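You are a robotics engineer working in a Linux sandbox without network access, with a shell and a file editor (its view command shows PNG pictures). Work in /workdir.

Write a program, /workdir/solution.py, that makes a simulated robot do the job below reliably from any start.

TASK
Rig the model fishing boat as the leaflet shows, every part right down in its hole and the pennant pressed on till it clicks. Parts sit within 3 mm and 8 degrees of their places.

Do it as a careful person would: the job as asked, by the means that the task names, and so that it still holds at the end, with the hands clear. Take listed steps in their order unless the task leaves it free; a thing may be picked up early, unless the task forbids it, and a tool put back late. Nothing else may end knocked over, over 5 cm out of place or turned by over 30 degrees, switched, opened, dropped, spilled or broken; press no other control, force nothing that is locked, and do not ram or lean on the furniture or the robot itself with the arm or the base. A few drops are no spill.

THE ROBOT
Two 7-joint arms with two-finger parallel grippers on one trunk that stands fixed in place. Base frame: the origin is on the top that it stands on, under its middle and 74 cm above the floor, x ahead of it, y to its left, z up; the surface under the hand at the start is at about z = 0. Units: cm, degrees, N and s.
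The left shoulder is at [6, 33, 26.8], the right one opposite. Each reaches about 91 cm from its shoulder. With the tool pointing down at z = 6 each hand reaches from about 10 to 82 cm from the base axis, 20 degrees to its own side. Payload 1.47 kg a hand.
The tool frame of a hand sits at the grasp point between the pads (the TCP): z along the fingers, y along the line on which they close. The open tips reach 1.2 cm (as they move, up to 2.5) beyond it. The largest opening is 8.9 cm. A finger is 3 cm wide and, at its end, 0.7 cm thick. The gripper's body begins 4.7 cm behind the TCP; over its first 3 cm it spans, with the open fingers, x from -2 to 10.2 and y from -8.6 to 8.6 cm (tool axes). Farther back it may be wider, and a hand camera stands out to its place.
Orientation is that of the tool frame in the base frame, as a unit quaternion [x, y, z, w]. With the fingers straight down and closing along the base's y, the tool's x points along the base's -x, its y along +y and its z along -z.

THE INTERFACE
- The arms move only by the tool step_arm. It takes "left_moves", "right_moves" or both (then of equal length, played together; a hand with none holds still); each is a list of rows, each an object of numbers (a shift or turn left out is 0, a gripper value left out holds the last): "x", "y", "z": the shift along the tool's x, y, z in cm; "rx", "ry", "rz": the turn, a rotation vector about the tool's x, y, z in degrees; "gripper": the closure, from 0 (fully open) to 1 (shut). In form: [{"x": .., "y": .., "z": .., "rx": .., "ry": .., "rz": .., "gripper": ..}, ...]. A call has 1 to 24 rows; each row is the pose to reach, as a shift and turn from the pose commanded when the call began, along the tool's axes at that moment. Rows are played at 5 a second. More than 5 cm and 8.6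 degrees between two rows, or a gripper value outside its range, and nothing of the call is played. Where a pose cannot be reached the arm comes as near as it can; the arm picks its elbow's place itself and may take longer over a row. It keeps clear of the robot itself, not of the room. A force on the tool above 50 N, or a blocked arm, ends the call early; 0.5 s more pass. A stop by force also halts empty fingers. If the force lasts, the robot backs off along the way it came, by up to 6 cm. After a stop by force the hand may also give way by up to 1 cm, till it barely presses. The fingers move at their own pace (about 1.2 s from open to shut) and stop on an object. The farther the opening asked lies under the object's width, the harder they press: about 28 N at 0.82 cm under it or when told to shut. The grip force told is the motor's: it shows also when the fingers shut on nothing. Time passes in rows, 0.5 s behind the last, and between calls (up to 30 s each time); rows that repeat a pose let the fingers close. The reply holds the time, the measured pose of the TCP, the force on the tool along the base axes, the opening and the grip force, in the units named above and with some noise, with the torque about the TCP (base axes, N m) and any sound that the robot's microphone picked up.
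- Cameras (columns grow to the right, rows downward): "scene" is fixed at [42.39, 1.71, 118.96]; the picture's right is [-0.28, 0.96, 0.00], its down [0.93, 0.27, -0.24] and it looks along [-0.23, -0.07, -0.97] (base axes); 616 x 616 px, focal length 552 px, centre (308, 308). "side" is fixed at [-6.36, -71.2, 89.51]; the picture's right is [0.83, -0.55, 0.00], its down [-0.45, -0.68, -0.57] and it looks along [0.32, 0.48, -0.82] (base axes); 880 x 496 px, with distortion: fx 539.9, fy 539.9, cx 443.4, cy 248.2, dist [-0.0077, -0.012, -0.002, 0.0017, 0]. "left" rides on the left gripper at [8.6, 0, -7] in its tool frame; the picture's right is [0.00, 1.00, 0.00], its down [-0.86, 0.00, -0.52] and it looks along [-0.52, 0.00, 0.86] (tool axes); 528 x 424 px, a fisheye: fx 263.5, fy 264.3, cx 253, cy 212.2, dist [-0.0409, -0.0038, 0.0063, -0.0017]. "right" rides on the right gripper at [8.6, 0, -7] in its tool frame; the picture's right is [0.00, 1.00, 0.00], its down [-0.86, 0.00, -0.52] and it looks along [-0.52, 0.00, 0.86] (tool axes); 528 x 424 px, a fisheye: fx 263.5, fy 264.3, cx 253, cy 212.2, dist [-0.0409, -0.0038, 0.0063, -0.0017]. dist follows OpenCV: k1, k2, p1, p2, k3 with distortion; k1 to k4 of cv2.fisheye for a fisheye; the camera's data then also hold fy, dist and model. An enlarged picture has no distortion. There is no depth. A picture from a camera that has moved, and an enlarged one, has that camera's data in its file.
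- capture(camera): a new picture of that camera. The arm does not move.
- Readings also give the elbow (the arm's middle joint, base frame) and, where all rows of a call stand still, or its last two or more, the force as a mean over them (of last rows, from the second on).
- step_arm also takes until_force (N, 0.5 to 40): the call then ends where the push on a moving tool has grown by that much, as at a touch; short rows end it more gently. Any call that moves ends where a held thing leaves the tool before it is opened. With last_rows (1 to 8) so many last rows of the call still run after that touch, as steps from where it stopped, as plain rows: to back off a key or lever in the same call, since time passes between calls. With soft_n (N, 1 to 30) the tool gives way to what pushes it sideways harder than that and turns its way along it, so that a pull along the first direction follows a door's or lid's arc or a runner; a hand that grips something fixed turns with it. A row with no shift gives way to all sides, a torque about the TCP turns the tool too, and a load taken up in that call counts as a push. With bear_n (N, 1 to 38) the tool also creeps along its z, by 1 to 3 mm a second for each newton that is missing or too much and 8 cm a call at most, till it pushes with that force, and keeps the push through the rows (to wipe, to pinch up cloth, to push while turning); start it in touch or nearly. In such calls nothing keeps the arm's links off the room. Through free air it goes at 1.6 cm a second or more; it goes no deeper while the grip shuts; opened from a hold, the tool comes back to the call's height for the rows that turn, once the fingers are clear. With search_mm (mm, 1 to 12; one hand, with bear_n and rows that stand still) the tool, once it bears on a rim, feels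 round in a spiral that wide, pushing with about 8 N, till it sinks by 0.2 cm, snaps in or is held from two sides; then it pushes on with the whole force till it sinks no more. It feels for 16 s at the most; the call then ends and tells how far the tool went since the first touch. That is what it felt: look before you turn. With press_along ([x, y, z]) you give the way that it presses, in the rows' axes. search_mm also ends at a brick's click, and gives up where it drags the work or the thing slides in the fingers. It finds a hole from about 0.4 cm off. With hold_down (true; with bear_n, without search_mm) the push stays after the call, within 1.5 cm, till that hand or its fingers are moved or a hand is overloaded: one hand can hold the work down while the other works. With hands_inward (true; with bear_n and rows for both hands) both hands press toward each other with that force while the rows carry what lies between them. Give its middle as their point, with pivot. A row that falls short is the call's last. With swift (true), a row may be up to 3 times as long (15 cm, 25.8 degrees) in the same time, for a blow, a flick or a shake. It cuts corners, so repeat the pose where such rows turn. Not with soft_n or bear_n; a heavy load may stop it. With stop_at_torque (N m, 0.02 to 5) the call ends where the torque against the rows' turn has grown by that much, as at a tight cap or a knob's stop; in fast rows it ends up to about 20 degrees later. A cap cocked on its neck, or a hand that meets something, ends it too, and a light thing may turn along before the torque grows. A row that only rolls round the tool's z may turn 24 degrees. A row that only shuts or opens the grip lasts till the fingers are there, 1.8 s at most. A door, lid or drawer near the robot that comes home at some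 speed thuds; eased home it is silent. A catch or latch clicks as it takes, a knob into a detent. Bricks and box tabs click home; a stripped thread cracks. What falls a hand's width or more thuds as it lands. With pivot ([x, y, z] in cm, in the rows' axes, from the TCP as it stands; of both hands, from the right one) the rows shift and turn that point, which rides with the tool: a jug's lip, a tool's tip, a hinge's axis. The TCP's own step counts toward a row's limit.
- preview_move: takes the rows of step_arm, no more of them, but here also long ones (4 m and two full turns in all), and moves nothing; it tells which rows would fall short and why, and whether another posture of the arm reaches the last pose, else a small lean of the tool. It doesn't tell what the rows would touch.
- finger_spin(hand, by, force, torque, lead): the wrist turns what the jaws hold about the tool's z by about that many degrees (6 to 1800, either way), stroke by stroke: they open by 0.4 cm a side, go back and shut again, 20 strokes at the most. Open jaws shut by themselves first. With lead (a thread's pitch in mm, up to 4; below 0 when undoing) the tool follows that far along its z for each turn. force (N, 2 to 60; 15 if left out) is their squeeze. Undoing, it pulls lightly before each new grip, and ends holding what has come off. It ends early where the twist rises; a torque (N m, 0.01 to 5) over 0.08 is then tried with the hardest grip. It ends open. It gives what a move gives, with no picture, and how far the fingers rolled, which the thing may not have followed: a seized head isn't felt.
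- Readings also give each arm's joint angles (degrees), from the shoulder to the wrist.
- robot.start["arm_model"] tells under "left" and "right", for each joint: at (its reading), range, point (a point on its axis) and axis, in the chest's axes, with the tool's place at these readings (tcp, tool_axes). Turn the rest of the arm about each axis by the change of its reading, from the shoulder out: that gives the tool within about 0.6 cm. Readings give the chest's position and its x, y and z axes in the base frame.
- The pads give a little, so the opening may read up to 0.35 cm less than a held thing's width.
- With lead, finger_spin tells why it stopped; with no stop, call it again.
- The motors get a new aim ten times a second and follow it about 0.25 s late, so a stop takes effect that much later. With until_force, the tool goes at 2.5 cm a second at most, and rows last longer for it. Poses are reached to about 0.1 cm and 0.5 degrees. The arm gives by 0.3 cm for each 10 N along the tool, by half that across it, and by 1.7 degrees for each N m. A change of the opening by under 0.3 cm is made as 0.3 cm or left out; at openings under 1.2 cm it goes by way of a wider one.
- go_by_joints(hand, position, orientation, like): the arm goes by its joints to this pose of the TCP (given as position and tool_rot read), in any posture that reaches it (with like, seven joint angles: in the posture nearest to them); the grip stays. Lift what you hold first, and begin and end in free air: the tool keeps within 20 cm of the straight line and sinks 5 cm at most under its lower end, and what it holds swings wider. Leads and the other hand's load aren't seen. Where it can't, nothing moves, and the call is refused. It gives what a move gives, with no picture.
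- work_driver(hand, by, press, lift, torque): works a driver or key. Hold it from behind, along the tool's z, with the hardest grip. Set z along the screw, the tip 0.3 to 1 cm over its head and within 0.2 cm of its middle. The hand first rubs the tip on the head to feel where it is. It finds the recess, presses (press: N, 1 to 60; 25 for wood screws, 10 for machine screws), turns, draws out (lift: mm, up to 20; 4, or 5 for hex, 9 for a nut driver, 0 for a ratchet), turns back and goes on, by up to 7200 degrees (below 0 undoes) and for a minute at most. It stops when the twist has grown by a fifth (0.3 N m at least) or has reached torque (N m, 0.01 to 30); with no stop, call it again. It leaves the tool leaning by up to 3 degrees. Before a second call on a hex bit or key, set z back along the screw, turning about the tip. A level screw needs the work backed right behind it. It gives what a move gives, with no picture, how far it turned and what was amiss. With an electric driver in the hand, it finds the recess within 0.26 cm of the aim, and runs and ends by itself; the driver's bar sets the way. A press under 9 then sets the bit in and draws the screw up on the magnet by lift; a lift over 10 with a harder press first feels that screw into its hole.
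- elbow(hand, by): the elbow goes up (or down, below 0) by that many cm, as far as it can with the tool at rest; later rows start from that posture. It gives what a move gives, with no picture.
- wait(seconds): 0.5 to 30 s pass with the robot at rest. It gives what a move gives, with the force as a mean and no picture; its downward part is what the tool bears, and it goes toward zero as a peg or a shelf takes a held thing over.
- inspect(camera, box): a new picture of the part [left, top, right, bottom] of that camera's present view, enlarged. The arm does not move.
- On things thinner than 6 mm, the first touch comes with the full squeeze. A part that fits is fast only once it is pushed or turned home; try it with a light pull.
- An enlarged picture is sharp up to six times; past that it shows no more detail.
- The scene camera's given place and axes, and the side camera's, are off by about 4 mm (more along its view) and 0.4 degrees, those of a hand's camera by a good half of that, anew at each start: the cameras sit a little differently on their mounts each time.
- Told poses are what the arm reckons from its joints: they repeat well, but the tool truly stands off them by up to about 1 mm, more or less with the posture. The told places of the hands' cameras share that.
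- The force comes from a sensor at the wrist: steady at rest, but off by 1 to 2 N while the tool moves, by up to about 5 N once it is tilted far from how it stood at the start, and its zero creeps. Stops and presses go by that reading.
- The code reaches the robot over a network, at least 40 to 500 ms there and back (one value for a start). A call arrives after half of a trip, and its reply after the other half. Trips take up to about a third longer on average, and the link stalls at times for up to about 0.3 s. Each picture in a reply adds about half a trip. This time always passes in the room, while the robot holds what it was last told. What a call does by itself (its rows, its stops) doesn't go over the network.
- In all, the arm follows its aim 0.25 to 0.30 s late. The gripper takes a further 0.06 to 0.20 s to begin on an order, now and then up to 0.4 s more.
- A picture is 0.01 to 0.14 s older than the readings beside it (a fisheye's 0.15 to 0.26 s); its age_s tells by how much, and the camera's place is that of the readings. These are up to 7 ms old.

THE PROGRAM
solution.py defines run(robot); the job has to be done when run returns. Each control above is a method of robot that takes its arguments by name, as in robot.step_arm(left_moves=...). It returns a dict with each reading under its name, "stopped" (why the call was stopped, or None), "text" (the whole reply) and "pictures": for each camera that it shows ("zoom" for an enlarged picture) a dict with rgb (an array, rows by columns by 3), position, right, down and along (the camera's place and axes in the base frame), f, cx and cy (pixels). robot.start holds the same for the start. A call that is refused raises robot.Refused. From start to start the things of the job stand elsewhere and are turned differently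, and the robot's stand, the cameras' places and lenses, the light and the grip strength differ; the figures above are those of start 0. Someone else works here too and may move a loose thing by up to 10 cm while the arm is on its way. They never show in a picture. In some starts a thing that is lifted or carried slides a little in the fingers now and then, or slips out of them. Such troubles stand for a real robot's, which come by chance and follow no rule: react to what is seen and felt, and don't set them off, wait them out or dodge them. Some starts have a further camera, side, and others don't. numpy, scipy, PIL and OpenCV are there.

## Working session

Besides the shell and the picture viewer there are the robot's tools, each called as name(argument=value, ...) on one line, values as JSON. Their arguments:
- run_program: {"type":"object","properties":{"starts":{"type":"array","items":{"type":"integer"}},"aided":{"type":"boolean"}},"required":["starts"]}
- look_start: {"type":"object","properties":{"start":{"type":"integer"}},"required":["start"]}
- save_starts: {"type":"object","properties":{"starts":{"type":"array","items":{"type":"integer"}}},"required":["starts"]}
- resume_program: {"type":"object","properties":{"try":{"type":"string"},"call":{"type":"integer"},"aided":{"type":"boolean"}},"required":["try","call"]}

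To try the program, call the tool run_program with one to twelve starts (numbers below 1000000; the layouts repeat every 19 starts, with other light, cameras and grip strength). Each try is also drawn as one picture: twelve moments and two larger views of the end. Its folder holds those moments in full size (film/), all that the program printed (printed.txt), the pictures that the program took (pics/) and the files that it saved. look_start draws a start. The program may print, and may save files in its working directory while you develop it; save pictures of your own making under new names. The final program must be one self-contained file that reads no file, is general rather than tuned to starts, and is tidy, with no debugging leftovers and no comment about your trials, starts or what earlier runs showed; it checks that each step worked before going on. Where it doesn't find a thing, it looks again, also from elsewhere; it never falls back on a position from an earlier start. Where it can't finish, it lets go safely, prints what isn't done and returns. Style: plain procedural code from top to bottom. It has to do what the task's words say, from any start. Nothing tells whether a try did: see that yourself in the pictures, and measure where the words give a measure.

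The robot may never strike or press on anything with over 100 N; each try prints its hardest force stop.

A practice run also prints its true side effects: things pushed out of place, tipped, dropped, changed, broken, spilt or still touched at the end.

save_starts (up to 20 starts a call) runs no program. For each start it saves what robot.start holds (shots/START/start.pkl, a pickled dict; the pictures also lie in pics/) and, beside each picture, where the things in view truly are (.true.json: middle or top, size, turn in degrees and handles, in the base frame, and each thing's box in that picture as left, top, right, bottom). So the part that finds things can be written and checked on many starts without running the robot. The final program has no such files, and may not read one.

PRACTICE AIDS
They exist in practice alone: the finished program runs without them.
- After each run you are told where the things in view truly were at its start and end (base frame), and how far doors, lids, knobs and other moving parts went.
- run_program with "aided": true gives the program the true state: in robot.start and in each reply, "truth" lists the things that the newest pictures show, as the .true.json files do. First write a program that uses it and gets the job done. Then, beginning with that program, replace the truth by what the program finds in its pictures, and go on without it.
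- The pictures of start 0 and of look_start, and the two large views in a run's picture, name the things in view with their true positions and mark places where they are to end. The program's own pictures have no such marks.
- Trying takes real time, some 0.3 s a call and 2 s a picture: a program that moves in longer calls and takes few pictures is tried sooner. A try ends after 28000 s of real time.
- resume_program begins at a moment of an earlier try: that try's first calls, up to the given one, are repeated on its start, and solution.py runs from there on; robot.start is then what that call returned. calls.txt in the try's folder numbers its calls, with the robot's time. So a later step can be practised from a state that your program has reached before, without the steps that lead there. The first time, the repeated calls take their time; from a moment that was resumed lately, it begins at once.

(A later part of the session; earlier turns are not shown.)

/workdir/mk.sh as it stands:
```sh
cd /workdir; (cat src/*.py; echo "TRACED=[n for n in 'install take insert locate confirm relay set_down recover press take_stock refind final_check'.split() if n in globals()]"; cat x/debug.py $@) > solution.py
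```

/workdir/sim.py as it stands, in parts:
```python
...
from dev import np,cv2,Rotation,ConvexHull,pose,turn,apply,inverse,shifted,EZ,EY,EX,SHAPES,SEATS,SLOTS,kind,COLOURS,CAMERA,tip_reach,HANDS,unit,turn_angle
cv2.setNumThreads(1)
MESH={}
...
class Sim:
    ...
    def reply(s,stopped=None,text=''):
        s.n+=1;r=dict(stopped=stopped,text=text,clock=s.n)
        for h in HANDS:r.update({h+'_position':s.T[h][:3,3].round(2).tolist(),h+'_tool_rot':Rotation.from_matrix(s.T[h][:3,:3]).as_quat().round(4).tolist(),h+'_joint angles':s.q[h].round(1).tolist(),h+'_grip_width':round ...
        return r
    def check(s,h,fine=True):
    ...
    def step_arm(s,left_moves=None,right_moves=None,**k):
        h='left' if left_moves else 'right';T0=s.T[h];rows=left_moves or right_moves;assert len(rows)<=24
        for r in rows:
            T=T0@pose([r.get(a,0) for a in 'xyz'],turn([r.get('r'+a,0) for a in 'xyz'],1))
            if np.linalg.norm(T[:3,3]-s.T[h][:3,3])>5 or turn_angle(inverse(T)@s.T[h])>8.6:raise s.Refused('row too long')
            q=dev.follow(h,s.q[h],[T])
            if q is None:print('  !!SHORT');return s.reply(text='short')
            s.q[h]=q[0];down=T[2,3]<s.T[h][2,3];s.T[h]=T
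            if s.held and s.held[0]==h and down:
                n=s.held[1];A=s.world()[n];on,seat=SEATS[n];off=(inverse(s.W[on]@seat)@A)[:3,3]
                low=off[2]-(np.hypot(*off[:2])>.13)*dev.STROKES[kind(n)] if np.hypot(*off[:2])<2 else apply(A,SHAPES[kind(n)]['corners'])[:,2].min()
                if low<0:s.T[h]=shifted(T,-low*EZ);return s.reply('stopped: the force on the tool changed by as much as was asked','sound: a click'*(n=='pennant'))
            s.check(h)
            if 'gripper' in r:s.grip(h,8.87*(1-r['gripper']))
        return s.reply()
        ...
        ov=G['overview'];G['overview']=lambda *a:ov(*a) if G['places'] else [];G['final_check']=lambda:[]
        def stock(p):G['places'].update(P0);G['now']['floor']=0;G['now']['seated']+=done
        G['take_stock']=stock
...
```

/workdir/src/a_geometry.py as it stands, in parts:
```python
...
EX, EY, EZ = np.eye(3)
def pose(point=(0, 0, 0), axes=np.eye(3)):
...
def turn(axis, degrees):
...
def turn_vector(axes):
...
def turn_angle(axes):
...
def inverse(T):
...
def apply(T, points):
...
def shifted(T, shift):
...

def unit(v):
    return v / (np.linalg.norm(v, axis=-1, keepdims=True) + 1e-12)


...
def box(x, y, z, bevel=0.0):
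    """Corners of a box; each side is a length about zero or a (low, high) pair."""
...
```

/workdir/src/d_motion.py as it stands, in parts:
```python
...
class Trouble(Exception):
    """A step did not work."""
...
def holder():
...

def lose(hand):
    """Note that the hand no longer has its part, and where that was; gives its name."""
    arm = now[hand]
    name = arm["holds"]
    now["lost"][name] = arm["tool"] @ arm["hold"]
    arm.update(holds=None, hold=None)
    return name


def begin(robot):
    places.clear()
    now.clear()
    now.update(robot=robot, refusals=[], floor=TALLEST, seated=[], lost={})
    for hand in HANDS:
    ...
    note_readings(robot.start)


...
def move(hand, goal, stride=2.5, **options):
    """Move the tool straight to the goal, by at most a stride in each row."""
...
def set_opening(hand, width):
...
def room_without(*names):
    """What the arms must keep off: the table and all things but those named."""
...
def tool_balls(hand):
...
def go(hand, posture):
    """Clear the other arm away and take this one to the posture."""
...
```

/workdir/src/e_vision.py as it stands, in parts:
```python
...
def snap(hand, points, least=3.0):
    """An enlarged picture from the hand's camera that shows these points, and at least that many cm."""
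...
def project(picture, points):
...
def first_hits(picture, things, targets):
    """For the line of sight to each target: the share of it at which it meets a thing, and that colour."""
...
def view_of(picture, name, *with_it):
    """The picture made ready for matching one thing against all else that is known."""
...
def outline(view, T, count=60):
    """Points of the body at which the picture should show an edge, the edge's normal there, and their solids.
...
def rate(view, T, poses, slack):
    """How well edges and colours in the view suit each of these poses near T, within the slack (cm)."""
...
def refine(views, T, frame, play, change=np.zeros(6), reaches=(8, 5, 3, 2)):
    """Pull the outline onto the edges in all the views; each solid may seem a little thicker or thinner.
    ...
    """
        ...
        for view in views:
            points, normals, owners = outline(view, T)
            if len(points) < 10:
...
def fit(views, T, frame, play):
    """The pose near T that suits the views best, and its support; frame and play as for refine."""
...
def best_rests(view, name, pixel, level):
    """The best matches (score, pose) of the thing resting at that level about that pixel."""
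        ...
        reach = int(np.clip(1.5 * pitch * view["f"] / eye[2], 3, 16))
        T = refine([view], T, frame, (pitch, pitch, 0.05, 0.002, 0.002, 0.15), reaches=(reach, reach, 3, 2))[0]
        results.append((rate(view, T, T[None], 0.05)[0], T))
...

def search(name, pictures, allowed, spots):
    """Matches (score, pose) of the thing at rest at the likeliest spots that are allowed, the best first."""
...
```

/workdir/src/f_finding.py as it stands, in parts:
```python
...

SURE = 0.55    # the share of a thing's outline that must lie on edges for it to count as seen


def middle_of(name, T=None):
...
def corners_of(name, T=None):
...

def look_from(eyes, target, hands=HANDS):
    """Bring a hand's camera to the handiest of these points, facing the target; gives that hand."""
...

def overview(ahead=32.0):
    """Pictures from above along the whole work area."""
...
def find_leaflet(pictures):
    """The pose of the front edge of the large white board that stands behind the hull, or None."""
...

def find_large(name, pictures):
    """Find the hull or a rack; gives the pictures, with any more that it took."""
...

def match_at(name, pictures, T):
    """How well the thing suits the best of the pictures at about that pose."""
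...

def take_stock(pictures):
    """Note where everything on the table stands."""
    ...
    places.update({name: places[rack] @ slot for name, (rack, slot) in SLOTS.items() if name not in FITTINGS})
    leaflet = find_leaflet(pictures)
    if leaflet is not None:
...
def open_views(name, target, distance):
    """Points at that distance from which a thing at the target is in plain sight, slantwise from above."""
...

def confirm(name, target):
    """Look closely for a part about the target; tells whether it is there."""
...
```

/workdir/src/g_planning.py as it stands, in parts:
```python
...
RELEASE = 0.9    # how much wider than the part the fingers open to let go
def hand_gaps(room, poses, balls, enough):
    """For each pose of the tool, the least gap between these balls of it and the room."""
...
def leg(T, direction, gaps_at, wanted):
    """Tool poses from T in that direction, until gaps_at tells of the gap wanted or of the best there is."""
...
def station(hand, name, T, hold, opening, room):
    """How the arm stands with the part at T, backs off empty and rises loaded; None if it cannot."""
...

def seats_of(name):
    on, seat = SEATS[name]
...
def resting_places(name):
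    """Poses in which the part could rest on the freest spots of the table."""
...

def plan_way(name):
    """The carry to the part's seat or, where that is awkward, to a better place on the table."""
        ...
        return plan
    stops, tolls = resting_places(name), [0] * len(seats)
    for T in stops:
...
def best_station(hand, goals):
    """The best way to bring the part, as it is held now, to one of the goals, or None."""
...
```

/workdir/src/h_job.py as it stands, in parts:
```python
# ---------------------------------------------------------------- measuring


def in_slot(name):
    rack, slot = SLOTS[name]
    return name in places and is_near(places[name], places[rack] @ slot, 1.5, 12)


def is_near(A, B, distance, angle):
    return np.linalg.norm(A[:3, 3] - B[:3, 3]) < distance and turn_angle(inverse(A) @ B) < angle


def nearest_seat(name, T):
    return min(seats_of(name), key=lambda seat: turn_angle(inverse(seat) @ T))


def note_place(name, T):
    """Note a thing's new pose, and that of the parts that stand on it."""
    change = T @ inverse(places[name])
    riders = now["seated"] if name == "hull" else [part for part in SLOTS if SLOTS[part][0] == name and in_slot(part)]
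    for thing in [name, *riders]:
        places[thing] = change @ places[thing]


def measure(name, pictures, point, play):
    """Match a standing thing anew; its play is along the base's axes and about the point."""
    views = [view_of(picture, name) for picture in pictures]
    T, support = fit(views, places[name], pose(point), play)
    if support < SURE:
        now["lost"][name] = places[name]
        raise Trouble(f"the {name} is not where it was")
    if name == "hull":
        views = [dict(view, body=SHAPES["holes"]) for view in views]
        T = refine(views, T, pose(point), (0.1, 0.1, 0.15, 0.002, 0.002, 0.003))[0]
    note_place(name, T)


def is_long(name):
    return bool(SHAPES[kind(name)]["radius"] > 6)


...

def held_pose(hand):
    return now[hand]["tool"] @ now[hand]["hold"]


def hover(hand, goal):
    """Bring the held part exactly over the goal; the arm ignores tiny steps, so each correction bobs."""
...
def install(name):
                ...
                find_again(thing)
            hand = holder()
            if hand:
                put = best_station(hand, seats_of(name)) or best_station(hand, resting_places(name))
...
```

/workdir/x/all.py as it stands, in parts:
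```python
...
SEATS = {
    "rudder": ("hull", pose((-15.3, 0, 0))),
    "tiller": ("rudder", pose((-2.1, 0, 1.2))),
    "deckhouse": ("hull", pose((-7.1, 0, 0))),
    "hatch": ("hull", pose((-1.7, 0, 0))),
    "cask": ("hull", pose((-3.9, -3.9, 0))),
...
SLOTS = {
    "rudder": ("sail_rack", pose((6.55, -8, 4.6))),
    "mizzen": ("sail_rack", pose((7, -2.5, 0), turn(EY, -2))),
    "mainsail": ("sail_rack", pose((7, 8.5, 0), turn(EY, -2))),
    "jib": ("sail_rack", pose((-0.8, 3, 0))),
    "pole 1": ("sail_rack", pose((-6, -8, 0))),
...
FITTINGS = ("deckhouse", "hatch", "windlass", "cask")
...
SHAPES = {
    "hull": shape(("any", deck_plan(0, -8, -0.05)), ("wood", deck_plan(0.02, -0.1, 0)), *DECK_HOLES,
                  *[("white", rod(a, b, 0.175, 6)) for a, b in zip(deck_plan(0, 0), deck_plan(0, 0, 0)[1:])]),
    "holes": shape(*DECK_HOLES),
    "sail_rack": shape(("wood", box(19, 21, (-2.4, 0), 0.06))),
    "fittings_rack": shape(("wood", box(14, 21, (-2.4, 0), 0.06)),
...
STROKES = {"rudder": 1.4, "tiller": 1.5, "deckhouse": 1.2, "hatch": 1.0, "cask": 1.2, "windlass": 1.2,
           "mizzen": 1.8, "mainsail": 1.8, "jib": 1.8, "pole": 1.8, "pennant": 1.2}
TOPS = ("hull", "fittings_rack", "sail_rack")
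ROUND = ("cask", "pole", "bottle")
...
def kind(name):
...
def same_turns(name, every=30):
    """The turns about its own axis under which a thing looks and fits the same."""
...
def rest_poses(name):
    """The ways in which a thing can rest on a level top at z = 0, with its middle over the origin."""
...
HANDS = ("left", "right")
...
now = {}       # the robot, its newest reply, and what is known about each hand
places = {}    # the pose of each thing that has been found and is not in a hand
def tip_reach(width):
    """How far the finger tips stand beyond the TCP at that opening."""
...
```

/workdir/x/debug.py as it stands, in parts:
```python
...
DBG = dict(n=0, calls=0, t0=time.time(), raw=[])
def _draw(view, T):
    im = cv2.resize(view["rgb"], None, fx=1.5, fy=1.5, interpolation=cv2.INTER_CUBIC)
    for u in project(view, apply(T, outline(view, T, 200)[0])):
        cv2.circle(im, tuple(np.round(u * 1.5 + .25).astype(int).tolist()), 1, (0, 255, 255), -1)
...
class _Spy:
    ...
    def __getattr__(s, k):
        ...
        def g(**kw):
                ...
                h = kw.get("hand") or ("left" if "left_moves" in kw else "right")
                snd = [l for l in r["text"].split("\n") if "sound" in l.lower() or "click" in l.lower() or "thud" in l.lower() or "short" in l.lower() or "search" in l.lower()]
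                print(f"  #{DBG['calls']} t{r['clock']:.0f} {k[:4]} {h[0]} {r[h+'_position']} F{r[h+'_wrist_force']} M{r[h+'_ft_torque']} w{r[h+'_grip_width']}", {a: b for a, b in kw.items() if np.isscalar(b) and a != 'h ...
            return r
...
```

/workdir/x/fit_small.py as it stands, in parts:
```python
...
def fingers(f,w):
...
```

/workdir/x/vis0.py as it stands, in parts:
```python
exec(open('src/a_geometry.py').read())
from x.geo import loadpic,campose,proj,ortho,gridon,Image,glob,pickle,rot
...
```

View /workdir/v/a.png

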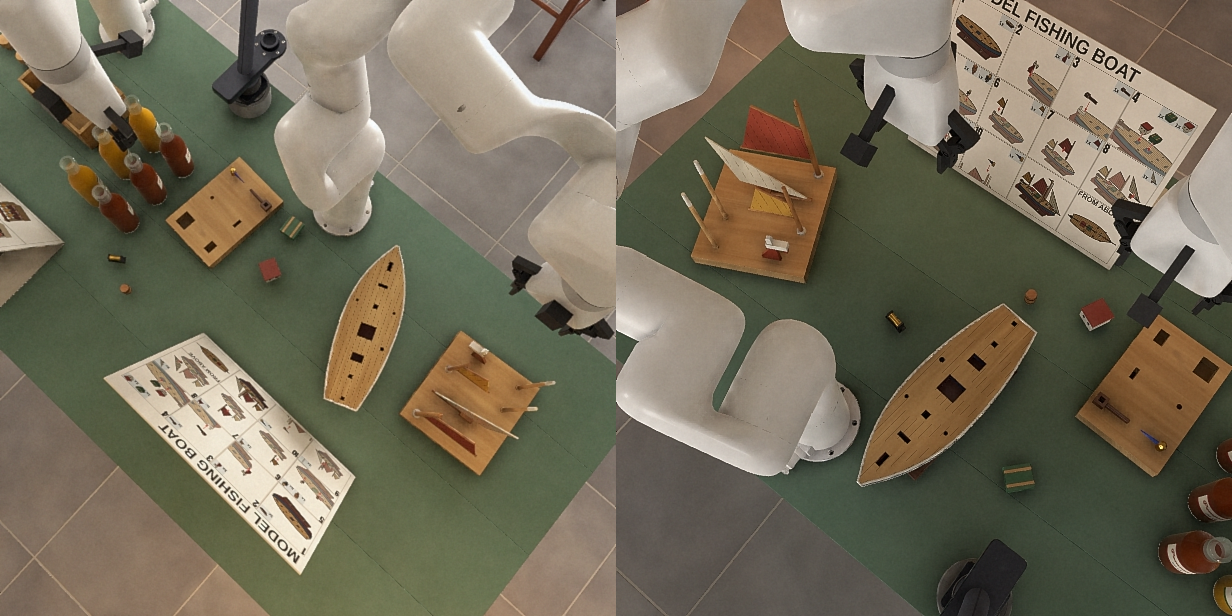

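```bash
cd /workdir && python3 - <<'E'
p='src/d_motion.py';s=open(p).read()
s=s.replace('''    hand = holder()
    if hand and ("left''','''    now["heard"] += str(reply.get("heard", ""))
    hand = holder()
    if hand and ("left''')
s=s.replace("seated=[], lost={})",'seated=[], lost={}, heard="")')
s=s.replace('''def lose(hand):''','''def held_pose(hand):
    return now[hand]["tool"] @ now[hand]["hold"]


def lose(hand):''')
s=s.replace('''now["lost"][name] = arm["tool"] @ arm["hold"]''','''now["lost"][name] = held_pose(hand)''')
open(p,'w').write(s)

p='src/a_geometry.py';s=open(p).read()
s=s.replace('''def unit(v):''','''def is_near(A, B, distance, angle):
    return np.linalg.norm(A[:3, 3] - B[:3, 3]) < distance and turn_angle(inverse(A) @ B) < angle


def unit(v):''')
open(p,'w').write(s)

p='src/e_vision.py';s=open(p).read()
s=s.replace("(pitch, pitch, 0.05, 0.002, 0.002, 0.15)","(pitch, pitch, 0.005, 0.0005, 0.0005, 0.15)")
open(p,'w').write(s)

p='src/f_finding.py';s=open(p).read()
s=s.replace('''def look_from(''','''def slot_of(name):
    rack, slot = SLOTS[name]
    return places[rack] @ slot


def seats_of(name, every=30):
    on, seat = SEATS[name]
    return [places[on] @ seat @ T for T in same_turns(name, every)]


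def nearest_seat(name, T):
    return min(seats_of(name, 1), key=lambda seat: turn_angle(inverse(seat) @ T))


def in_slot(name):
    return name in places and is_near(places[name], slot_of(name), 1.5, 12)


def is_home(name):
    return name in places and is_near(places[name], nearest_seat(name, places[name]), 0.3, 7)


def note_place(name, T):
    """Note a thing's new pose, and that of the parts that stand on it."""
    riders = now["seated"] if name == "hull" else [part for part in SLOTS if SLOTS[part][0] == name and in_slot(part)]
    for part in riders:
        places[part] = T @ inverse(places[name]) @ places[part]
    places[name] = T


def look_from(''')
a=s.index('def find_large(');b=s.index('def match_at(')
s=s[:a]+s[b:]
a=s.index('def take_stock(');b=s.index('    leaflet = find_leaflet(')
s=s[:a]+'''def find_top(name, pictures):
    """Find the hull or a rack, near where it stood if that is known; tells whether it is there."""
    old = places.get(name)
    matches = search(name, pictures, on_table, 12)
    if old is not None:
        matches = [(score + 0.25, T) for score, T in matches if is_near(T, old, 14, 181)]
    if not matches or matches[0][0] < 1:
        return False
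    T = matches[0][1]
    twins = [T, T @ pose(axes=turn(EZ, 180))]
    if old is not None:
        T = min(twins, key=lambda twin: turn_angle(inverse(old) @ twin))
    elif name == "sail_rack":
        T = max(twins, key=lambda twin: sum(match_at(part, pictures, twin @ slot)
                                            for part, (rack, slot) in SLOTS.items() if rack == name))
    note_place(name, T)
    return True


def take_stock():
    """Note where everything on the table stands."""
    places.update({"post": pose(), **{"foot " + hand: pose(now[hand]["shoulder"] * (1, 1, 0)) for hand in HANDS}})
    for ahead in OVERVIEWS:
        pictures = overview(ahead)
        if all(name in places or find_top(name, pictures) for name in TOPS):
            break
    else:
        raise Trouble("the hull or a rack is nowhere to be seen")
    places.update({name: slot_of(name) for name in SLOTS if name not in FITTINGS})
'''+s[b:]
s=s.replace('''        rack, slot = SLOTS[name]
        matches = [(match_at(name, pictures, places[rack] @ slot), places[rack] @ slot)]
''','''        matches = [(match_at(name, pictures, slot_of(name)), slot_of(name))]
''')
s=s.replace("def overview(ahead=32.0):","def overview(ahead):")
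s=s.replace('''count as seen
''','''count as seen
OVERVIEWS = (32.0, 22.0, 42.0)    # how far ahead the cameras stand for each look over the whole table
''')
a=s.index('def confirm(')
s=s[:a]+'''def closer_match(hand, name, T, resting):
    """The match (score, pose) of a part in a close-up: at rest about T, or else standing in a hole at T."""
    middle = middle_of(name, T)
    view = view_of(snap(hand, middle, 2.6 * SHAPES[kind(name)]["radius"]), name)
    if resting:
        level = min((0, *(places[top][2, 3] for top in TOPS)), key=lambda z: abs(z - corners_of(name, T)[:, 2].min()))
        score, T = max(best_rests(view, name, project(view, middle), level), key=lambda match: match[0])
        leaning = fit([view], T, pose(middle_of(name, T)), (0.2, 0.2, 0.2, 0.1, 0.1, 0.05))[0]
        return max((score, T), (rate(view, leaning, leaning[None], 0.05)[0] - 0.05, leaning), key=lambda match: match[0])
    T = fit([view], T, T, (0.15, 0.15, 0.03, 0.02, 0.02, 0.05))[0]
    return rate(view, T, T[None], 0.05)[0] + 0.15, T


def confirm(name, target):
    """Look closely for a part about the target; tells whether it is there."""
    radius = SHAPES[kind(name)]["radius"]
    hand = look_from(open_views(name, target, 30 + radius), target)
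    picture = snap(hand, target, 26 + 2 * radius)
    matches = [closer_match(hand, name, T, True) for score, T in search(name, [picture], in_work_area, 3) if score > 0.5]
    matches += [closer_match(hand, name, T, False) for T in (slot_of(name), seats_of(name)[0])
                if np.hypot(*(middle_of(name, T) - target)[:2]) < 5]
    score, T = max(matches, key=lambda match: match[0], default=(0, None))
    if score > 0.85:
        places[name] = T
    return score > 0.85


def locate(name):
    """Find a thing anew: first where it was seen last, then all over the table."""
    loose = name in SEATS and name not in now["seated"]
    if loose:
        places.pop(name, None)
        below = np.array([middle_of(name, now["lost"][name]) * (1, 1, 0)])
        share = first_hits(dict(camera=pose(below[0] + 10 * EZ)), {top: places[top] for top in TOPS}, below)[0][0]
        if confirm(name, below[0] + (12 - 10 * min(share, 1)) * EZ):
            return
    for ahead in OVERVIEWS:
        pictures = overview(ahead)
        found = [find_top(top, pictures) for top in TOPS]
        if not loose and found[0]:
            return
        if loose:
            matches = [(match_at(name, pictures, T), T) for T in (slot_of(name), seats_of(name)[0])]
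            matches += search(name, pictures, in_work_area, 8)
            if any(confirm(name, middle_of(name, T)) for _, T in sorted(matches, key=lambda match: -match[0])[:3]):
                return
    raise Trouble(f"the {name} is nowhere to be seen")


'''
open(p,'w').write(s)

p='src/g_planning.py';s=open(p).read()
a=s.index('def seats_of(');b=s.index('def plan_way(')
s=s[:a]+'''def resting_places(name, rests):
    """Poses of the part in these ways of resting, turned every way, on the freest spots of the table."""
    crusts = np.vstack([apply(T, SHAPES[kind(other)]["crust"]) for other, T in places.items() if other != name])
    spots = np.mgrid[22:56:2, -50:60:2].reshape(2, -1).T
    merits = cKDTree(crusts[:, :2]).query(spots)[0].clip(0, 12) - 0.04 * np.linalg.norm(spots - (38, 0), axis=1)
    poses = []
    for _ in range(2):
        best = spots[merits.argmax()]
        merits[np.linalg.norm(spots - best, axis=1) < 15] = -np.inf
        for rest in rests:
            repeats = len(same_turns(name, 45)) if abs(rest[2, 2]) > 0.99 and kind(name) not in ROUND else 1
            poses += [pose(np.r_[best, 0], turn(EZ, yaw)) @ rest for yaw in range(0, 360 // repeats, 45 // repeats)
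                      if rest[2, 2] > -0.5]
    return poses


'''+s[b:]
s=s.replace("stops, tolls = resting_places(name), ","stops, tolls = resting_places(name, rest_poses(name)), ")
s=s.rstrip('\n')+'''


def plan_anew(hand):
    """Where to take a part that has slid: into its seat, far enough in to drop home, or onto the table."""
    name, axes = now[hand]["holds"], held_pose(hand)[:3, :3]
    corners = corners_of(name, pose(axes=axes))
    as_held = pose(-np.r_[corners.mean(0)[:2], corners[:, 2].min()], axes)
    for goals in (seats_of(name), [shifted(T, 0.4 * EZ) for T in seats_of(name)],
                  resting_places(name, rest_poses(name)), resting_places(name, [as_held, shifted(as_held, EZ)])):
        put = goals and best_station(hand, goals)
        if put:
            return put
    raise Trouble(f"the {name} cannot be put anywhere as it is held")


def plan_press(name):
    """The hand and its postures for pressing on top of a part with shut fingers."""
    room, top = room_without(name), SHAPES[name]["corners"][:, 2].max()
    choices = []
    for lean in (0, -15, 15):
        for hand in HANDS:
            for yaw in range(0, 360, 30):
                tips = pose(top * EZ, turn(EZ, yaw) @ turn(EY, 180 + lean))
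                put = station(hand, name, places[name], inverse(tips @ pose(-tip_reach(0) * EZ)), 0, room)
                if put:
                    choices.append((put["cost"] + abs(put["back"] - now[hand]["posture"]).mean() / 30, hand, put))
        if choices:
            return min(choices, key=lambda choice: choice[0])[1:]
    raise Trouble(f"no hand reaches the top of the {name}")


'''
open(p,'w').write(s)

open('src/h_job.py','w').write('''# ---------------------------------------------------------------- measuring


def is_long(name):
    return bool(SHAPES[kind(name)]["radius"] > 6)


def measure(name, guess, pictures, point, play):
    """Match a standing thing anew, trusting the last picture most; its play is about the point, in base axes."""
    views = [view_of(picture, name) for picture in pictures]
    T, support = fit(views, guess, pose(point), play)
    if support < SURE:
        now["lost"][name] = guess
        raise Trouble(f"the {name} is not where it should be")
    last = dict(views[-1], body=SHAPES["holes"]) if name == "hull" else views[-1]
    note_place(name, refine([last], T, pose(point), (0.06, 0.06, 0.01, 0.001, 0.001, 0.002))[0])


def measure_seat(name, pictures):
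    """Match anew the thing that the part goes on."""
    on = SEATS[name][0]
    T = places[on]
    if on == "hull":
        level = pose(T[:3, 3] * (1, 1, 0), turn(EZ, np.degrees(np.arctan2(T[1, 0], T[0, 0])))) @ rest_poses(on)[0]
        measure(on, level, pictures, seats_of(name)[0][:3, 3], (0.3, 0.3, 0.05, 0.001, 0.001, 0.02))
    else:
        seat = seats_of(on)[0]
        measure(on, pose(seat[:3, 3], T[:3, :3]), pictures, seat[:3, 3], (0.2, 0.2, 0.06, 0.02, 0.02, 0.04))


def portraits(hand):
    """A picture of the held part and, if it is long, one of its foot."""
    name, T = now[hand]["holds"], held_pose(hand)
    return [snap(hand, corners_of(name, T), 6)] + [snap(hand, T[:3, 3], 8) for _ in range(is_long(name))]


def measure_hold(hand, put, pictures):
    """See how the part lies in the fingers; it must not have slid from the hold that the plan counts on."""
    arm = now[hand]
    name = arm["holds"]
    views = [view_of(picture, name) for picture in pictures]
    pads = arm["tool"] @ pose((0, 0, tip_reach(arm["width"]) - 1))
    T, support = fit(views, arm["tool"] @ put["hold"], pads, (0.08, 0.08, 0.05, 0.01, 0.015, 0.03))
    for slide in (0.5, 1, 1, 2, 3, 1):
        if support < (0.93 if slide < 1 else 0.75):
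            slid = fit(views, T, pads, slide * np.array((0.4, 0.04, 0.4, 0.015, 0.15, 0.06)))
            T, support = slid if slid[1] > support + 0.06 else (T, support)
    arm["sure"] = support > SURE
    arm["hold"] = inverse(arm["tool"]) @ T
    if not arm["sure"] or not is_near(inverse(arm["hold"]), inverse(put["hold"]), 0.35, 4):
        raise Trouble(f"the {name} has slid in the fingers")


def check_seated(hand, name):
    """Draw back from a part that should now sit in its place, and see how it does."""
    seat = nearest_seat(name, places[name])
    around = np.vstack([corners_of(name, seat), seat[:3, 3] + box(8, 8, 0)])
    pictures = [snap(hand, around)]
    back_off(hand)
    pictures.append(snap(hand, around))
    measure_seat(name, pictures)
    seat = nearest_seat(name, seat)
    measure(name, seat, pictures, seat[:3, 3], (0.05, 0.05, 0.1, 0.03, 0.03, 0.06))


# ---------------------------------------------------------------- taking and fitting parts

# Where a part is tried in turn, toward the camera and across that way, from where its seat is seen.
NUDGES = 0.15 * np.array([(0, 0), (0, 0), (1, 0), (-1, 0), (0, 1), (0, -1), (2, 0), (-2, 0)])


def glide(hand, goal, force=6):
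    """Move straight to the goal through what should be free air."""
    if move(hand, goal, 0.5, until_force=force)["stopped"] and not is_near(now[hand]["tool"], goal, 0.3, 2):
        raise Trouble(f"the {hand} hand has met something")


def back_off(hand):
    """Draw the hand out into free air: upward with a load, else along its fingers."""
    arm, room, balls = now[hand], room_without(), tool_balls(hand)
    direction, wanted = (EZ, 4) if arm["holds"] else (-arm["tool"][:3, 2], 2.5)
    if hand_gaps(room, arm["tool"][None], balls, 3)[0] < 2:
        glide(hand, leg(arm["tool"], direction, lambda poses: hand_gaps(room, poses, balls, wanted), wanted)[-1], 20)


def take(name, plan):
    """Look at the part on the way in, grip it and lift it clear."""
    hand, expected, grip = plan["hand"], plan["pick"]["part"], inverse(plan["pick"]["hold"])
    arm = now[hand]
    rise, lean = (0.03, 0.004) if abs(expected[2, :3]).max() > 0.9999 else (0.2, 0.06)
    if in_slot(name) and SLOTS[name][0] == "sail_rack":
        rise, lean = 0.03, 0.03
    set_opening(hand, plan["width"] + plan["slack"])
    go(hand, plan["pick"]["back"])
    pictures = []
    for _ in range(2):
        pictures.append(snap(hand, corners_of(name), 6))
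        measure(name, expected, pictures, expected[:3, 3], (0.4, 0.4, rise, lean, lean, 0.1))
        if not is_near(places[name], expected, 1, 10):
            now["lost"][name] = places[name]
            raise Trouble(f"the {name} has moved")
        if not is_near(arm["tool"], places[name] @ grip, 0.15, 1.5):
            glide(hand, places[name] @ grip)
    set_opening(hand, 0)
    if abs(arm["width"] - plan["width"]) > 0.4:
        set_opening(hand, max(arm["width"], plan["width"]) + RELEASE)
        now["lost"][name] = places[name]
        raise Trouble(f"the fingers have not got the {name}")
    arm.update(holds=name, hold=inverse(arm["tool"]) @ places.pop(name), bite=arm["width"], sure=True)
    now["heard"] = ""
    back_off(hand)


def let_go(hand):
    arm = now[hand]
    places[arm["holds"]] = held_pose(hand)
    arm.update(holds=None, hold=None)
    set_opening(hand, arm["width"] + RELEASE)


def set_down(hand, put):
    """Lower the held part onto the table until it touches, and leave it there."""
    arm = now[hand]
    name = arm["holds"]
    go(hand, put["up"])
    if arm["sure"]:
        measure_hold(hand, put, portraits(hand))
        glide(hand, shifted(put["part"], EZ) @ inverse(arm["hold"]))
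    move(hand, shifted(put["part"], -1.4 * EZ) @ inverse(arm["hold"]), 0.1, until_force=3)
    let_go(hand)
    now["lost"][name] = places[name]
    back_off(hand)


def hover(hand, goal):
    """Bring the held part exactly to the goal; the arm ignores tiny steps, so each correction bobs."""
    glide(hand, goal @ inverse(now[hand]["hold"]))
    for bob in (0.15, 0):
        miss = goal[:3, 3] - held_pose(hand)[:3, 3]
        if np.hypot(*miss[:2]) > 0.06:
            glide(hand, shifted(now[hand]["tool"], miss + bob * EZ))


def push(hand, seat, force):
    """Push the held part along the seat's axis till it meets that force; gives its height over the seat."""
    depth = (inverse(seat) @ held_pose(hand))[2, 3] + 0.3 + 0.04 * force
    move(hand, shifted(now[hand]["tool"], -depth * seat[:3, 2]), 0.1, until_force=force)
    return (inverse(seat) @ held_pose(hand))[2, 3]


def insert(hand, put):
    """Line the held part up with its seat by sight, push it right down and let it go."""
    arm = now[hand]
    name = arm["holds"]
    stroke = STROKES[kind(name)]

    def seat(height=0.0):
        return nearest_seat(name, put["part"]) @ pose(height * EZ)

    go(hand, put["up"])
    measure_hold(hand, put, portraits(hand))
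    far = snap(hand, seat()[:3, 3], 16)
    measure_seat(name, [far])
    if not is_near(seat(), put["part"], 1.2, 6):
        raise Trouble("the boat has moved")
    above = seat(held_pose(hand)[2, 3] - seat()[2, 3]) @ inverse(arm["hold"])
    if not is_near(arm["tool"], above, 0.25, 1.5):
        glide(hand, above)
    for toward, across in NUDGES:
        glide(hand, seat(stroke + 1.5) @ inverse(arm["hold"]))
        point, corners = seat()[:3, 3], corners_of(name, held_pose(hand))
        near = snap(hand, np.vstack([corners[np.linalg.norm(corners - point, axis=1) < 7.5], point + box(3, 3, 0)]))
        measure_hold(hand, put, [snap(hand, corners) for _ in range(is_long(name))] + [near])
        measure_seat(name, [far, near])
        way = unit((near["camera"][:3, 3] - point) * (1, 1, 0))
        hover(hand, shifted(seat(stroke + 0.25), toward * way + across * np.cross(EZ, way)))
        height = push(hand, seat(), 4)
        if height < stroke - 0.35:
            break
    else:
        raise Trouble(f"the {name} does not find its seat")
    if height > 0.3:
        push(hand, seat(), 12)
    let_go(hand)
    check_seated(hand, name)


def press_home(name):
    """Press on the part with the tips of the shut fingers, harder and harder, until it clicks."""
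    hand, put = plan_press(name)
    set_opening(hand, 0)
    go(hand, put["back"])
    point = put["part"][:3, 3]
    measure(name, put["part"], [snap(hand, corners_of(name), 6)], point, (0.3, 0.3, 0.03, 0.004, 0.004, 0.03))
    touch = places[name] @ inverse(put["hold"])
    glide(hand, shifted(touch, 0.8 * EZ))
    move(hand, shifted(touch, -0.6 * EZ), 0.1, until_force=3)
    for _ in range(30):
        if has_clicked() or now[hand]["force"][2] > 41 or now[hand]["tool"][2, 3] < touch[2, 3] - 0.9:
            break
        move(hand, shifted(now[hand]["tool"], -0.18 * EZ), 0.1)
    move(hand, shifted(now[hand]["tool"], 3 * EZ), 0.3)
    check_seated(hand, name)


def has_clicked():
    return "snap" in now["heard"] or "click" in now["heard"]


def deliver(hand, put):
    seat = nearest_seat(now[hand]["holds"], put["part"])
    if is_near(put["part"], seat, 1.5, 10):
        insert(hand, put)
    else:
        set_down(hand, put)


def install(name):
    """Bring one part to its seat, going on from wherever a trouble leaves it."""
    for _ in range(20):
        for thing in list(now["lost"]):
            attempt(back_off_both)
            locate(thing)
            del now["lost"][thing]
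        if is_home(name) and (name != "pennant" or has_clicked()):
            now["seated"].append(name)
            return
        attempt(next_step, name)
    raise Trouble(f"the {name} would not go in")


def back_off_both():
    for hand in HANDS:
        back_off(hand)


def next_step(name):
    back_off_both()
    if holder():
        deliver(holder(), plan_anew(holder()))
    elif is_home(name):
        press_home(name)
    else:
        plan = plan_way(name)
        take(name, plan)
        deliver(plan["hand"], plan["put"])


def attempt(action, *arguments):
    try:
        action(*arguments)
    except (Trouble, now["robot"].Refused) as trouble:
        print(f"Trouble: {trouble}.")


def run(robot):
    begin(robot)
    try:
        for hand in HANDS:
            tool = now[hand]["tool"]
            move(hand, shifted(tool, max(0, 40 - tool[2, 3]) * EZ), 4)
        take_stock()
        for name in SEATS:
            if name in FITTINGS:
                now["lost"][name] = places[name]
            install(name)
    except Trouble as trouble:
        print(f"Giving up: {trouble}.")
    for hand in HANDS:
        attempt(park, hand)
    missing = [name for name in SEATS if name not in now["seated"]]
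    print(f"Not done: {', '.join(missing)}." if missing else "The boat is rigged.")
''')

p='x/debug.py';s=open(p).read()
s=s.replace('if "sound" in l.lower()','if "heard" in l.lower()').replace('outline(view, T, 200)','outline(view, T)')
s=s.replace(" M{r[h+'_ft_torque']}","").replace('(r["stopped"] or "")[:70]','(r["stopped"] or "").replace("the force on the tool changed by as much as was asked","FORCE")[:70].split(";")[0]')
s+='''_push = push
def push(hand, seat, force):
    a = inverse(seat) @ held_pose(hand); h = _push(hand, seat, force); off = inverse(seat) @ held_pose(hand)
    print("  OFF", force, a[:2, 3], off[:3, 3], turn_vector(off[:3, :3]).round(1)); return h
_cs = check_seated
def check_seated(hand, name):
    _cs(hand, name); off = inverse(nearest_seat(name, places[name])) @ places[name]
    print("  SEAT", name, is_home(name), off[:3, 3], turn_vector(off[:3, :3]).round(1))
_cm = closer_match
def closer_match(hand, name, T, resting):
    s, R = _cm(hand, name, T, resting); print("  CLOSER", name, resting, f"p{len(DBG['raw'])-1}", round(s, 2), R[:3, 3], R[2, :3]); return s, R
'''
open(p,'w').write(s)
p='sim.py';s=open(p).read()
s=s.replace("def stock(p):","def stock():").replace("r=dict(stopped=stopped,text=text,clock=s.n)","r=dict(stopped=stopped,text=text,clock=s.n,**({'heard':'snap'} if 'snap' in text else {}))")
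s=s.replace(",'sound: a click'*(n=='pennant'))",")")
s=s.replace("""            s.check(h)
            if 'gripper'""","""            if not s.held and down and s.w[h]<.1:
                o=apply(inverse(s.W['pennant'])@T,(0,0,2.53))
                if np.hypot(*o[:2])<.7 and 0<o[2]<1.9:s.T[h]=shifted(T,(1.9-o[2])*EZ);return s.reply('force' if k else None,'heard: snap'*(not k and s.rng.random()<.3))
            s.check(h)
            if 'gripper'""")
s=s.replace("cv2.setNumThreads(1)","cv2.setNumThreads(1);np.seterr(divide='ignore')")
open(p,'w').write(s)
E
sed -i "s/relay set_down recover press take_stock refind final_check/set_down press_home take_stock/" mk.sh
cat > sm.sh <<'E'
# sm.sh FILE : compact summary of a printed.txt
grep -v '^$' $1 | grep -v '^  #.*[^]]$' | grep -v '^> take \|^> insert\|^> confirm' | awk '/^  fit/{printf "%s:%s%s ", substr($1,4), substr($2,1,3), gensub(/.*sup 0?([0-9.]+).*/,"\\1",1); next}/^  OFF/{gsub(/ +/," ");split($0,a,"[");printf "<OFF%s> ", substr(a[3],1,length(a[3])-2); next}/^  PLAN/{gsub(/ +/," ");sub(/ tcp.* to /," to ");printf "%s ", $0; next}/^  (SEAT|CLOSER)/{gsub(/ +/," ");printf "%s ", $0; next}{printf "\n%s ", $0}END{print ""}' | cut -c1-${2:-700}
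E
sh mk.sh; time python3 sim.py 7 > v/o1.txt; sh sm.sh v/o1.txt
```

```text
> take_stock [0s] 
  search hull [3, 4, 8, 9, 10] [(1.25, [23.9, 11.1, 4.1], 1.0), (0.45, [30.8, 47.0, 4.1], 1.0), (0.43, [22.1, 44.3, 4.1], 1.0)] 
  search fittings_rack [3, 4, 8, 9, 10] [(1.33, [30.6, -26.0, 1.7], 1.0), (0.82, [28.2, 48.3, 1.6], 1.0), (0.77, [23.4, 47.2, 1.6], 1.0)] 
  search sail_rack [3, 4, 8, 9, 10] [(1.22, [26.9, 46.1, 1.2], 1.0), (-0.01, [43.3, -15.9, 1.2], 1.0), (-0.05, [42.9, -25.8, 1.2], 1.0)] 
  search bottle [3, 4, 8, 9, 10] [(1.33, [21.8, -39.4, 8.3], 1.0), (1.32, [30.5, -39.5, 8.3], 1.0), (1.3, [39.2, -39.1, 8.3], 1.0)] 
  search deckhouse [3, 4, 8, 9, 10] [(1.21, [32.7, -11.3, 1.9], 1.0), (0.14, [17.7, -17.0, 1.7], 0.1)] 
  search hatch [3, 4, 8, 9, 10] [(1.05, [47.9, -20.7, 1.3], 1.0), (-0.01, [25.6, -13.0, 1.9], 0.4)] 
  search windlass [3, 4, 8, 9, 10] [(1.1, [25.1, -12.8, 1.6], 1.0), (0.31, [17.7, -14.5, 1.8], -0.2)] 
  search cask [3, 4, 8, 9, 10] [(0.97, [18.2, -15.0, 1.8], 1.0), (0.0, [31.6, 47.8, 0.9], 0.0)] 
> install rudder [27s]  PLAN rudder left 3.6 lean 0 0 w 3.4 to [36.72 19.45 8. ] 0:rud.92 1:rud.93 2:rud.94 3:hul.95 4:rud.98 5:hul.96 <OFF 0.01 0. -0.02> 6:hul.96 7:rud.94  SEAT rudder True [ 0. 0. -0.01] [-0.1 -0. -0. ] 
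> install tiller [35s]  PLAN tiller left 1.1 lean 0 0 w 1.8 to [38.5 20.58 9.21] 8:til.96 9:til.95 10:til.97 11:rud.91 12:til.97 13:rud.90 <OFF 0. 0. -0.01> 14:rud.82 15:til.96  SEAT tiller True [-0. 0. 0.01] [-0. -0.2 -0. ] 
> install deckhouse [40s] 
> locate deckhouse [40s] 
  search deckhouse [25] [(1.24, [32.7, -11.3, 1.9], 1.0)] 16:dec.98  CLOSER deckhouse True p26 1.36 [ 32.7 -11.3 1.2] [ 0. -0. 1.]  PLAN deckhouse left 0.6 lean 15 15 w 4 to [29.86 14.97 8.02] 17:dec.95 18:dec.97 19:dec.97 20:hul.89 21:dec.98 22:hul.90 <OFF-0. -0. -0.> 23:hul.94 24:dec.95  SEAT deckhouse True [-0. -0. 0.] [-0. -0. -0.] 
> install hatch [48s] 
> locate hatch [48s] 
  search hatch [34] [(1.16, [47.9, -20.7, 1.3], 1.0), (0.01, [57.2, -4.0, 1.9], 0.4)] 25:hat.94  CLOSER hatch True p35 1.33 [ 47.91 -20.7 1. ] [0. 0. 1.]  PLAN hatch right 0.9 lean 0 0 w 4 to [25.33 12.03 8. ] 26:hat.89 27:hat.90 28:hat.86 29:hat.85 30:hul.88 31:hat.92 32:hat.92 33:hul.90 <OFF-0. 0. 0.01> 34:hul.94 35:hat.88  SEAT hatch True [ 0.01 -0. 0.01] [ 0. -0.2 -0. ] 
> install cask [56s] 
> locate cask [56s] 
  search cask [43] [(1.11, [18.2, -14.9, 1.8], 1.0), (0.0, [23.9, -32.9, 0.9], 0.0)] 36:cas.97  CLOSER cask True p44 1.38 [ 18.18 -14.91 1.25] [-0. -0. 1.]  PLAN cask left 1.1 lean 15 15 w 1.87 to [25.04 16.49 8.01] 37:cas.98 38:cas.95 39:cas.85 40:cas.86 41:hul.92 42:cas.88 43:cas.89 44:hul.95 <OFF-0. -0. -0.01> 45:hul.90 46:cas.96  SEAT cask True [0. 0.01 0.01] [ 0. -0.1 0.2] 
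> install windlass [64s] 
> locate windlass [65s] 
  search windlass [52] [(1.09, [25.1, -12.8, 1.6], 1.0), (-0.0, [30.7, -35.4, 0.7], -0.1), (-0.03, [21.4, -35.8, 1.8], -0.2)] 47:win.83  CLOSER windlass True p53 1.3 [ 25.08 -12.82 1.2 ] [ 0. -0. 1.]  PLAN windlass left 0.8 lean 15 15 w 3.6 to [17.27 6.8 8. ] 48:win.89 49:win.89 
Trouble: the fingers have not got the windlass. 
> locate windlass [68s] 
  search windlass [56] [(1.16, [25.1, -12.8, 1.6], 1.0), (0.28, [25.6, 9.9, 9.6], 1.0), (0.22, [24.5, -32.1, 4.2], -0.2)] 50:win.95  CLOSER windlass True p57 1.38 [ 25.12 -12.8 1.2 ] [-0. 0. 1.]  PLAN windlass left 0.8 lean 15 15 w 3.6 to [17.27 6.8 8. ] 51:win.90 52:win.88 
Trouble: the fingers have not got the windlass. 
> locate windlass [74s] 
  search windlass [60] [(1.17, [25.1, -12.8, 1.6], 1.0), (0.27, [25.6, 9.9, 9.6], 1.0), (0.23, [24.5, -32.0, 4.2], -0.2)] 53:win.95  CLOSER windlass True p61 1.39 [ 25.12 -12.8 1.2 ] [-0. 0. 1.]  PLAN windlass left 0.8 lean 15 15 w 3.6 to [17.27 6.8 8. ] 54:win.91 55:win.89 
Trouble: the fingers have not got the windlass. 
> locate windlass [80s] 
  search windlass [64] [(1.17, [25.1, -12.8, 1.6], 1.0), (0.28, [25.6, 9.9, 9.6], 1.0), (0.21, [24.5, -32.1, 4.2], -0.2)] 56:win.94  CLOSER windlass True p65 1.39 [ 25.12 -12.8 1.2 ] [-0. 0. 1.]  PLAN windlass left 0.8 lean 15 15 w 3.6 to [17.27 6.8 8. ] 57:win.91 58:win.88 
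Trouble: the fingers have not got the windlass. 
> locate windlass [87s] 
  search windlass [68] [(1.17, [25.1, -12.8, 1.6], 1.0), (0.28, [25.6, 9.9, 9.6], 1.0), (0.24, [24.5, -32.0, 4.2], -0.2)] 59:win.95  CLOSER windlass True p69 1.39 [ 25.12 -12.8 1.2 ] [-0. 0. 1.]  PLAN windlass left 0.8 lean 15 15 w 3.6 to [17.27 6.8 8. ] 60:win.90 61:win.88 
Trouble: the fingers have not got the windlass. 
> locate windlass [93s] 
  search windlass [72] [(1.16, [25.1, -12.8, 1.6], 1.0), (0.29, [25.6, 9.9, 9.6], 1.0), (0.21, [24.4, -32.1, 4.2], -0.2)] 62:win.94  CLOSER windlass True p73 1.38 [ 25.12 -12.8 1.2 ] [-0. -0. 1.]  PLAN windlass left 0.8 lean 15 15 w 3.6 to [17.27 6.8 8. ] 63:win.91 64:win.89 
Trouble: the fingers have not got the windlass. 
> locate windlass [99s] 
  search windlass [76] [(1.17, [25.1, -12.8, 1.6], 1.0), (0.28, [25.6, 9.9, 9.6], 1.0), (0.21, [24.5, -32.1, 4.2], -0.2)] 65:win.95  CLOSER windlass True p77 1.38 [ 25.12 -12.8 1.2 ] [-0. 0. 1.]  PLAN windlass left 0.8 lean 15 15 w 3.6 to [17.27 6.8 8. ] 66:win.91 67:win.88 
Trouble: the fingers have not got the windlass. 
> locate windlass [106s] 
  search windlass [80] [(1.18, [25.1, -12.8, 1.6], 1.0), (0.27, [25.6, 9.9, 9.6], 1.0), (0.07, [20.3, -21.6, 0.7], -0.1)] 68:win.93  CLOSER windlass True p81 1.39 [ 25.12 -12.8 1.2 ] [-0. 0. 1.]  PLAN windlass left 0.8 lean 15 15 w 3.6 to [17.27 6.8 8. ] 69:win.90 70:win.89 
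Trouble: the fingers have not got the windlass. 
> locate windlass [113s] 
  search windlass [84] [(1.16, [25.1, -12.8, 1.6], 1.0), (0.27, [25.6, 9.9, 9.6], 1.0), (0.21, [24.5, -32.1, 4.2], -0.2)] 71:win.95  CLOSER windlass True p85 1.38 [ 25.12 -12.8 1.2 ] [-0. -0. 1.]  PLAN windlass left 0.8 lean 15 15 w 3.6 to [17.27 6.8 8. ] 72:win.91 73:win.89 
Trouble: the fingers have not got the windlass. 
> locate windlass [119s] 
  search windlass [88] [(1.17, [25.1, -12.8, 1.6], 1.0), (0.29, [25.6, 9.9, 9.6], 1.0), (0.21, [24.4, -32.1, 4.2], -0.2)] 74:win.95  CLOSER windlass True p89 1.38 [ 25.12 -12.8 1.2 ] [-0. -0. 1.]  PLAN windlass left 0.8 lean 15 15 w 3.6 to [17.27 6.8 8. ] 75:win.90 76:win.89 
Trouble: the fingers have not got the windlass. 
> locate windlass [124s] 
  search windlass [92] [(1.17, [25.1, -12.8, 1.6], 1.0), (0.31, [26.4, 12.4, 8.7], -0.1), (0.21, [24.5, -32.1, 4.2], -0.2)] 77:win.94  CLOSER windlass True p93 1.39 [ 25.12 -12.8 1.2 ] [-0. 0. 1.]  PLAN windlass left 0.8 lean 15 15 w 3.6 to [17.27 6.8 8. ] 78:win.90 79:win.88 
Trouble: the fingers have not got the windlass. 
> locate windlass [130s] 
  search windlass [96] [(1.16, [25.1, -12.8, 1.6], 1.0), (0.27, [25.6, 9.9, 9.6], 1.0), (0.21, [24.5, -32.1, 4.2], -0.2)] 80:win.94  CLOSER windlass True p97 1.38 [ 25.12 -12.8 1.2 ] [-0. -0. 1.]  PLAN windlass left 0.8 lean 15 15 w 3.6 to [17.27 6.8 8. ] 81:win.91 82:win.89 
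Trouble: the fingers have not got the windlass. 
> locate windlass [135s] 
  search windlass [100] [(1.16, [25.1, -12.8, 1.6], 1.0), (0.27, [25.6, 9.9, 9.6], 1.0), (0.21, [24.5, -32.1, 4.2], -0.2)] 83:win.95  CLOSER windlass True p101 1.39 [ 25.12 -12.8 1.2 ] [-0. 0. 1.]  PLAN windlass left 0.8 lean 15 15 w 3.6 to [17.27 6.8 8. ] 84:win.89 85:win.89 
Trouble: the fingers have not got the windlass. 
> locate windlass [140s] 
  search windlass [104] [(1.16, [25.1, -12.8, 1.6], 1.0), (0.33, [25.3, 10.4, 9.6], 0.6), (0.21, [24.5, -32.1, 4.2], -0.2)] 86:win.94  CLOSER windlass True p105 1.38 [ 25.12 -12.8 1.2 ] [-0. 0. 1.]  PLAN windlass left 0.8 lean 15 15 w 3.6 to [17.27 6.8 8. ] 87:win.90 88:win.89 
Trouble: the fingers have not got the windlass. 
> locate windlass [145s] 
  search windlass [108] [(1.16, [25.1, -12.8, 1.6], 1.0), (0.37, [26.6, 12.6, 8.7], -0.1), (0.22, [24.5, -32.1, 4.2], -0.2)] 89:win.95  CLOSER windlass True p109 1.39 [ 25.12 -12.8 1.2 ] [-0. 0. 1.]  PLAN windlass left 0.8 lean 15 15 w 3.6 to [17.27 6.8 8. ] 90:win.89 91:win.89 
Trouble: the fingers have not got the windlass. 
> locate windlass [150s] 
  search windlass [112] [(1.17, [25.1, -12.8, 1.6], 1.0), (0.28, [25.6, 9.9, 9.6], 1.0), (0.03, [21.0, -26.7, 0.7], -0.1)] 92:win.95  CLOSER windlass True p113 1.39 [ 25.12 -12.79 1.2 ] [-0. 0. 1.]  PLAN windlass left 0.8 lean 15 15 w 3.6 to [17.27 6.8 8. ] 93:win.90 94:win.88 
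Trouble: the fingers have not got the windlass. 
> locate windlass [155s] 
  search windlass [116] [(1.16, [25.1, -12.8, 1.6], 1.0), (0.24, [26.7, 12.6, 8.7], -0.1), (0.07, [20.3, -21.6, 0.7], -0.1)] 95:win.94  CLOSER windlass True p117 1.38 [ 25.12 -12.79 1.2 ] [-0. 0. 1.]  PLAN windlass left 0.8 lean 15 15 w 3.6 to [17.27 6.8 8. ] 96:win.90 97:win.89 
Trouble: the fingers have not got the windlass. 
> locate windlass [160s] 
  search windlass [120] [(1.18, [25.1, -12.8, 1.6], 1.0), (0.39, [26.6, 12.6, 8.7], -0.1), (0.07, [20.3, -21.6, 0.7], -0.1)] 98:win.95  CLOSER windlass True p121 1.39 [ 25.12 -12.79 1.2 ] [-0. 0. 1.]  PLAN windlass left 0.8 lean 15 15 w 3.6 to [17.27 6.8 8. ] 99:win.91 100:win.89 
Trouble: the fingers have not got the windlass. 
> locate windlass [165s] 
  search windlass [124] [(1.17, [25.1, -12.8, 1.6], 1.0), (0.1, [21.9, -31.4, 0.7], -0.1), (0.07, [20.3, -21.6, 0.7], -0.1)] 101:win.94  CLOSER windlass True p125 1.39 [ 25.12 -12.79 1.2 ] [-0. 0. 1.]  PLAN windlass left 0.8 lean 15 15 w 3.6 to [17.27 6.8 8. ] 102:win.91 103:win.88 
Trouble: the fingers have not got the windlass. 
> locate windlass [170s] 
  search windlass [128] [(1.17, [25.1, -12.8, 1.6], 1.0), (0.07, [20.3, -21.6, 0.7], -0.1), (0.04, [20.9, -26.0, 0.7], -0.1)] 104:win.95  CLOSER windlass True p129 1.38 [ 25.12 -12.79 1.2 ] [-0. 0. 1.]  PLAN windlass left 0.8 lean 15 15 w 3.6 to [17.27 6.8 8. ] 105:win.90 106:win.88 
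Trouble: the fingers have not got the windlass. 
Giving up: the windlass would not go in. 
Not done: windlass, mizzen, mainsail, jib, pole 1, pole 2, pennant. 
END 175s  
RESULT 7 missing ['windlass', 'mizzen', 'mainsail', 'jib', 'pole 1', 'pole 2', 'pennant'] bumps 0 calls 358 
real	2m56.320s
user	2m55.428s
sys	0m0.844s
```

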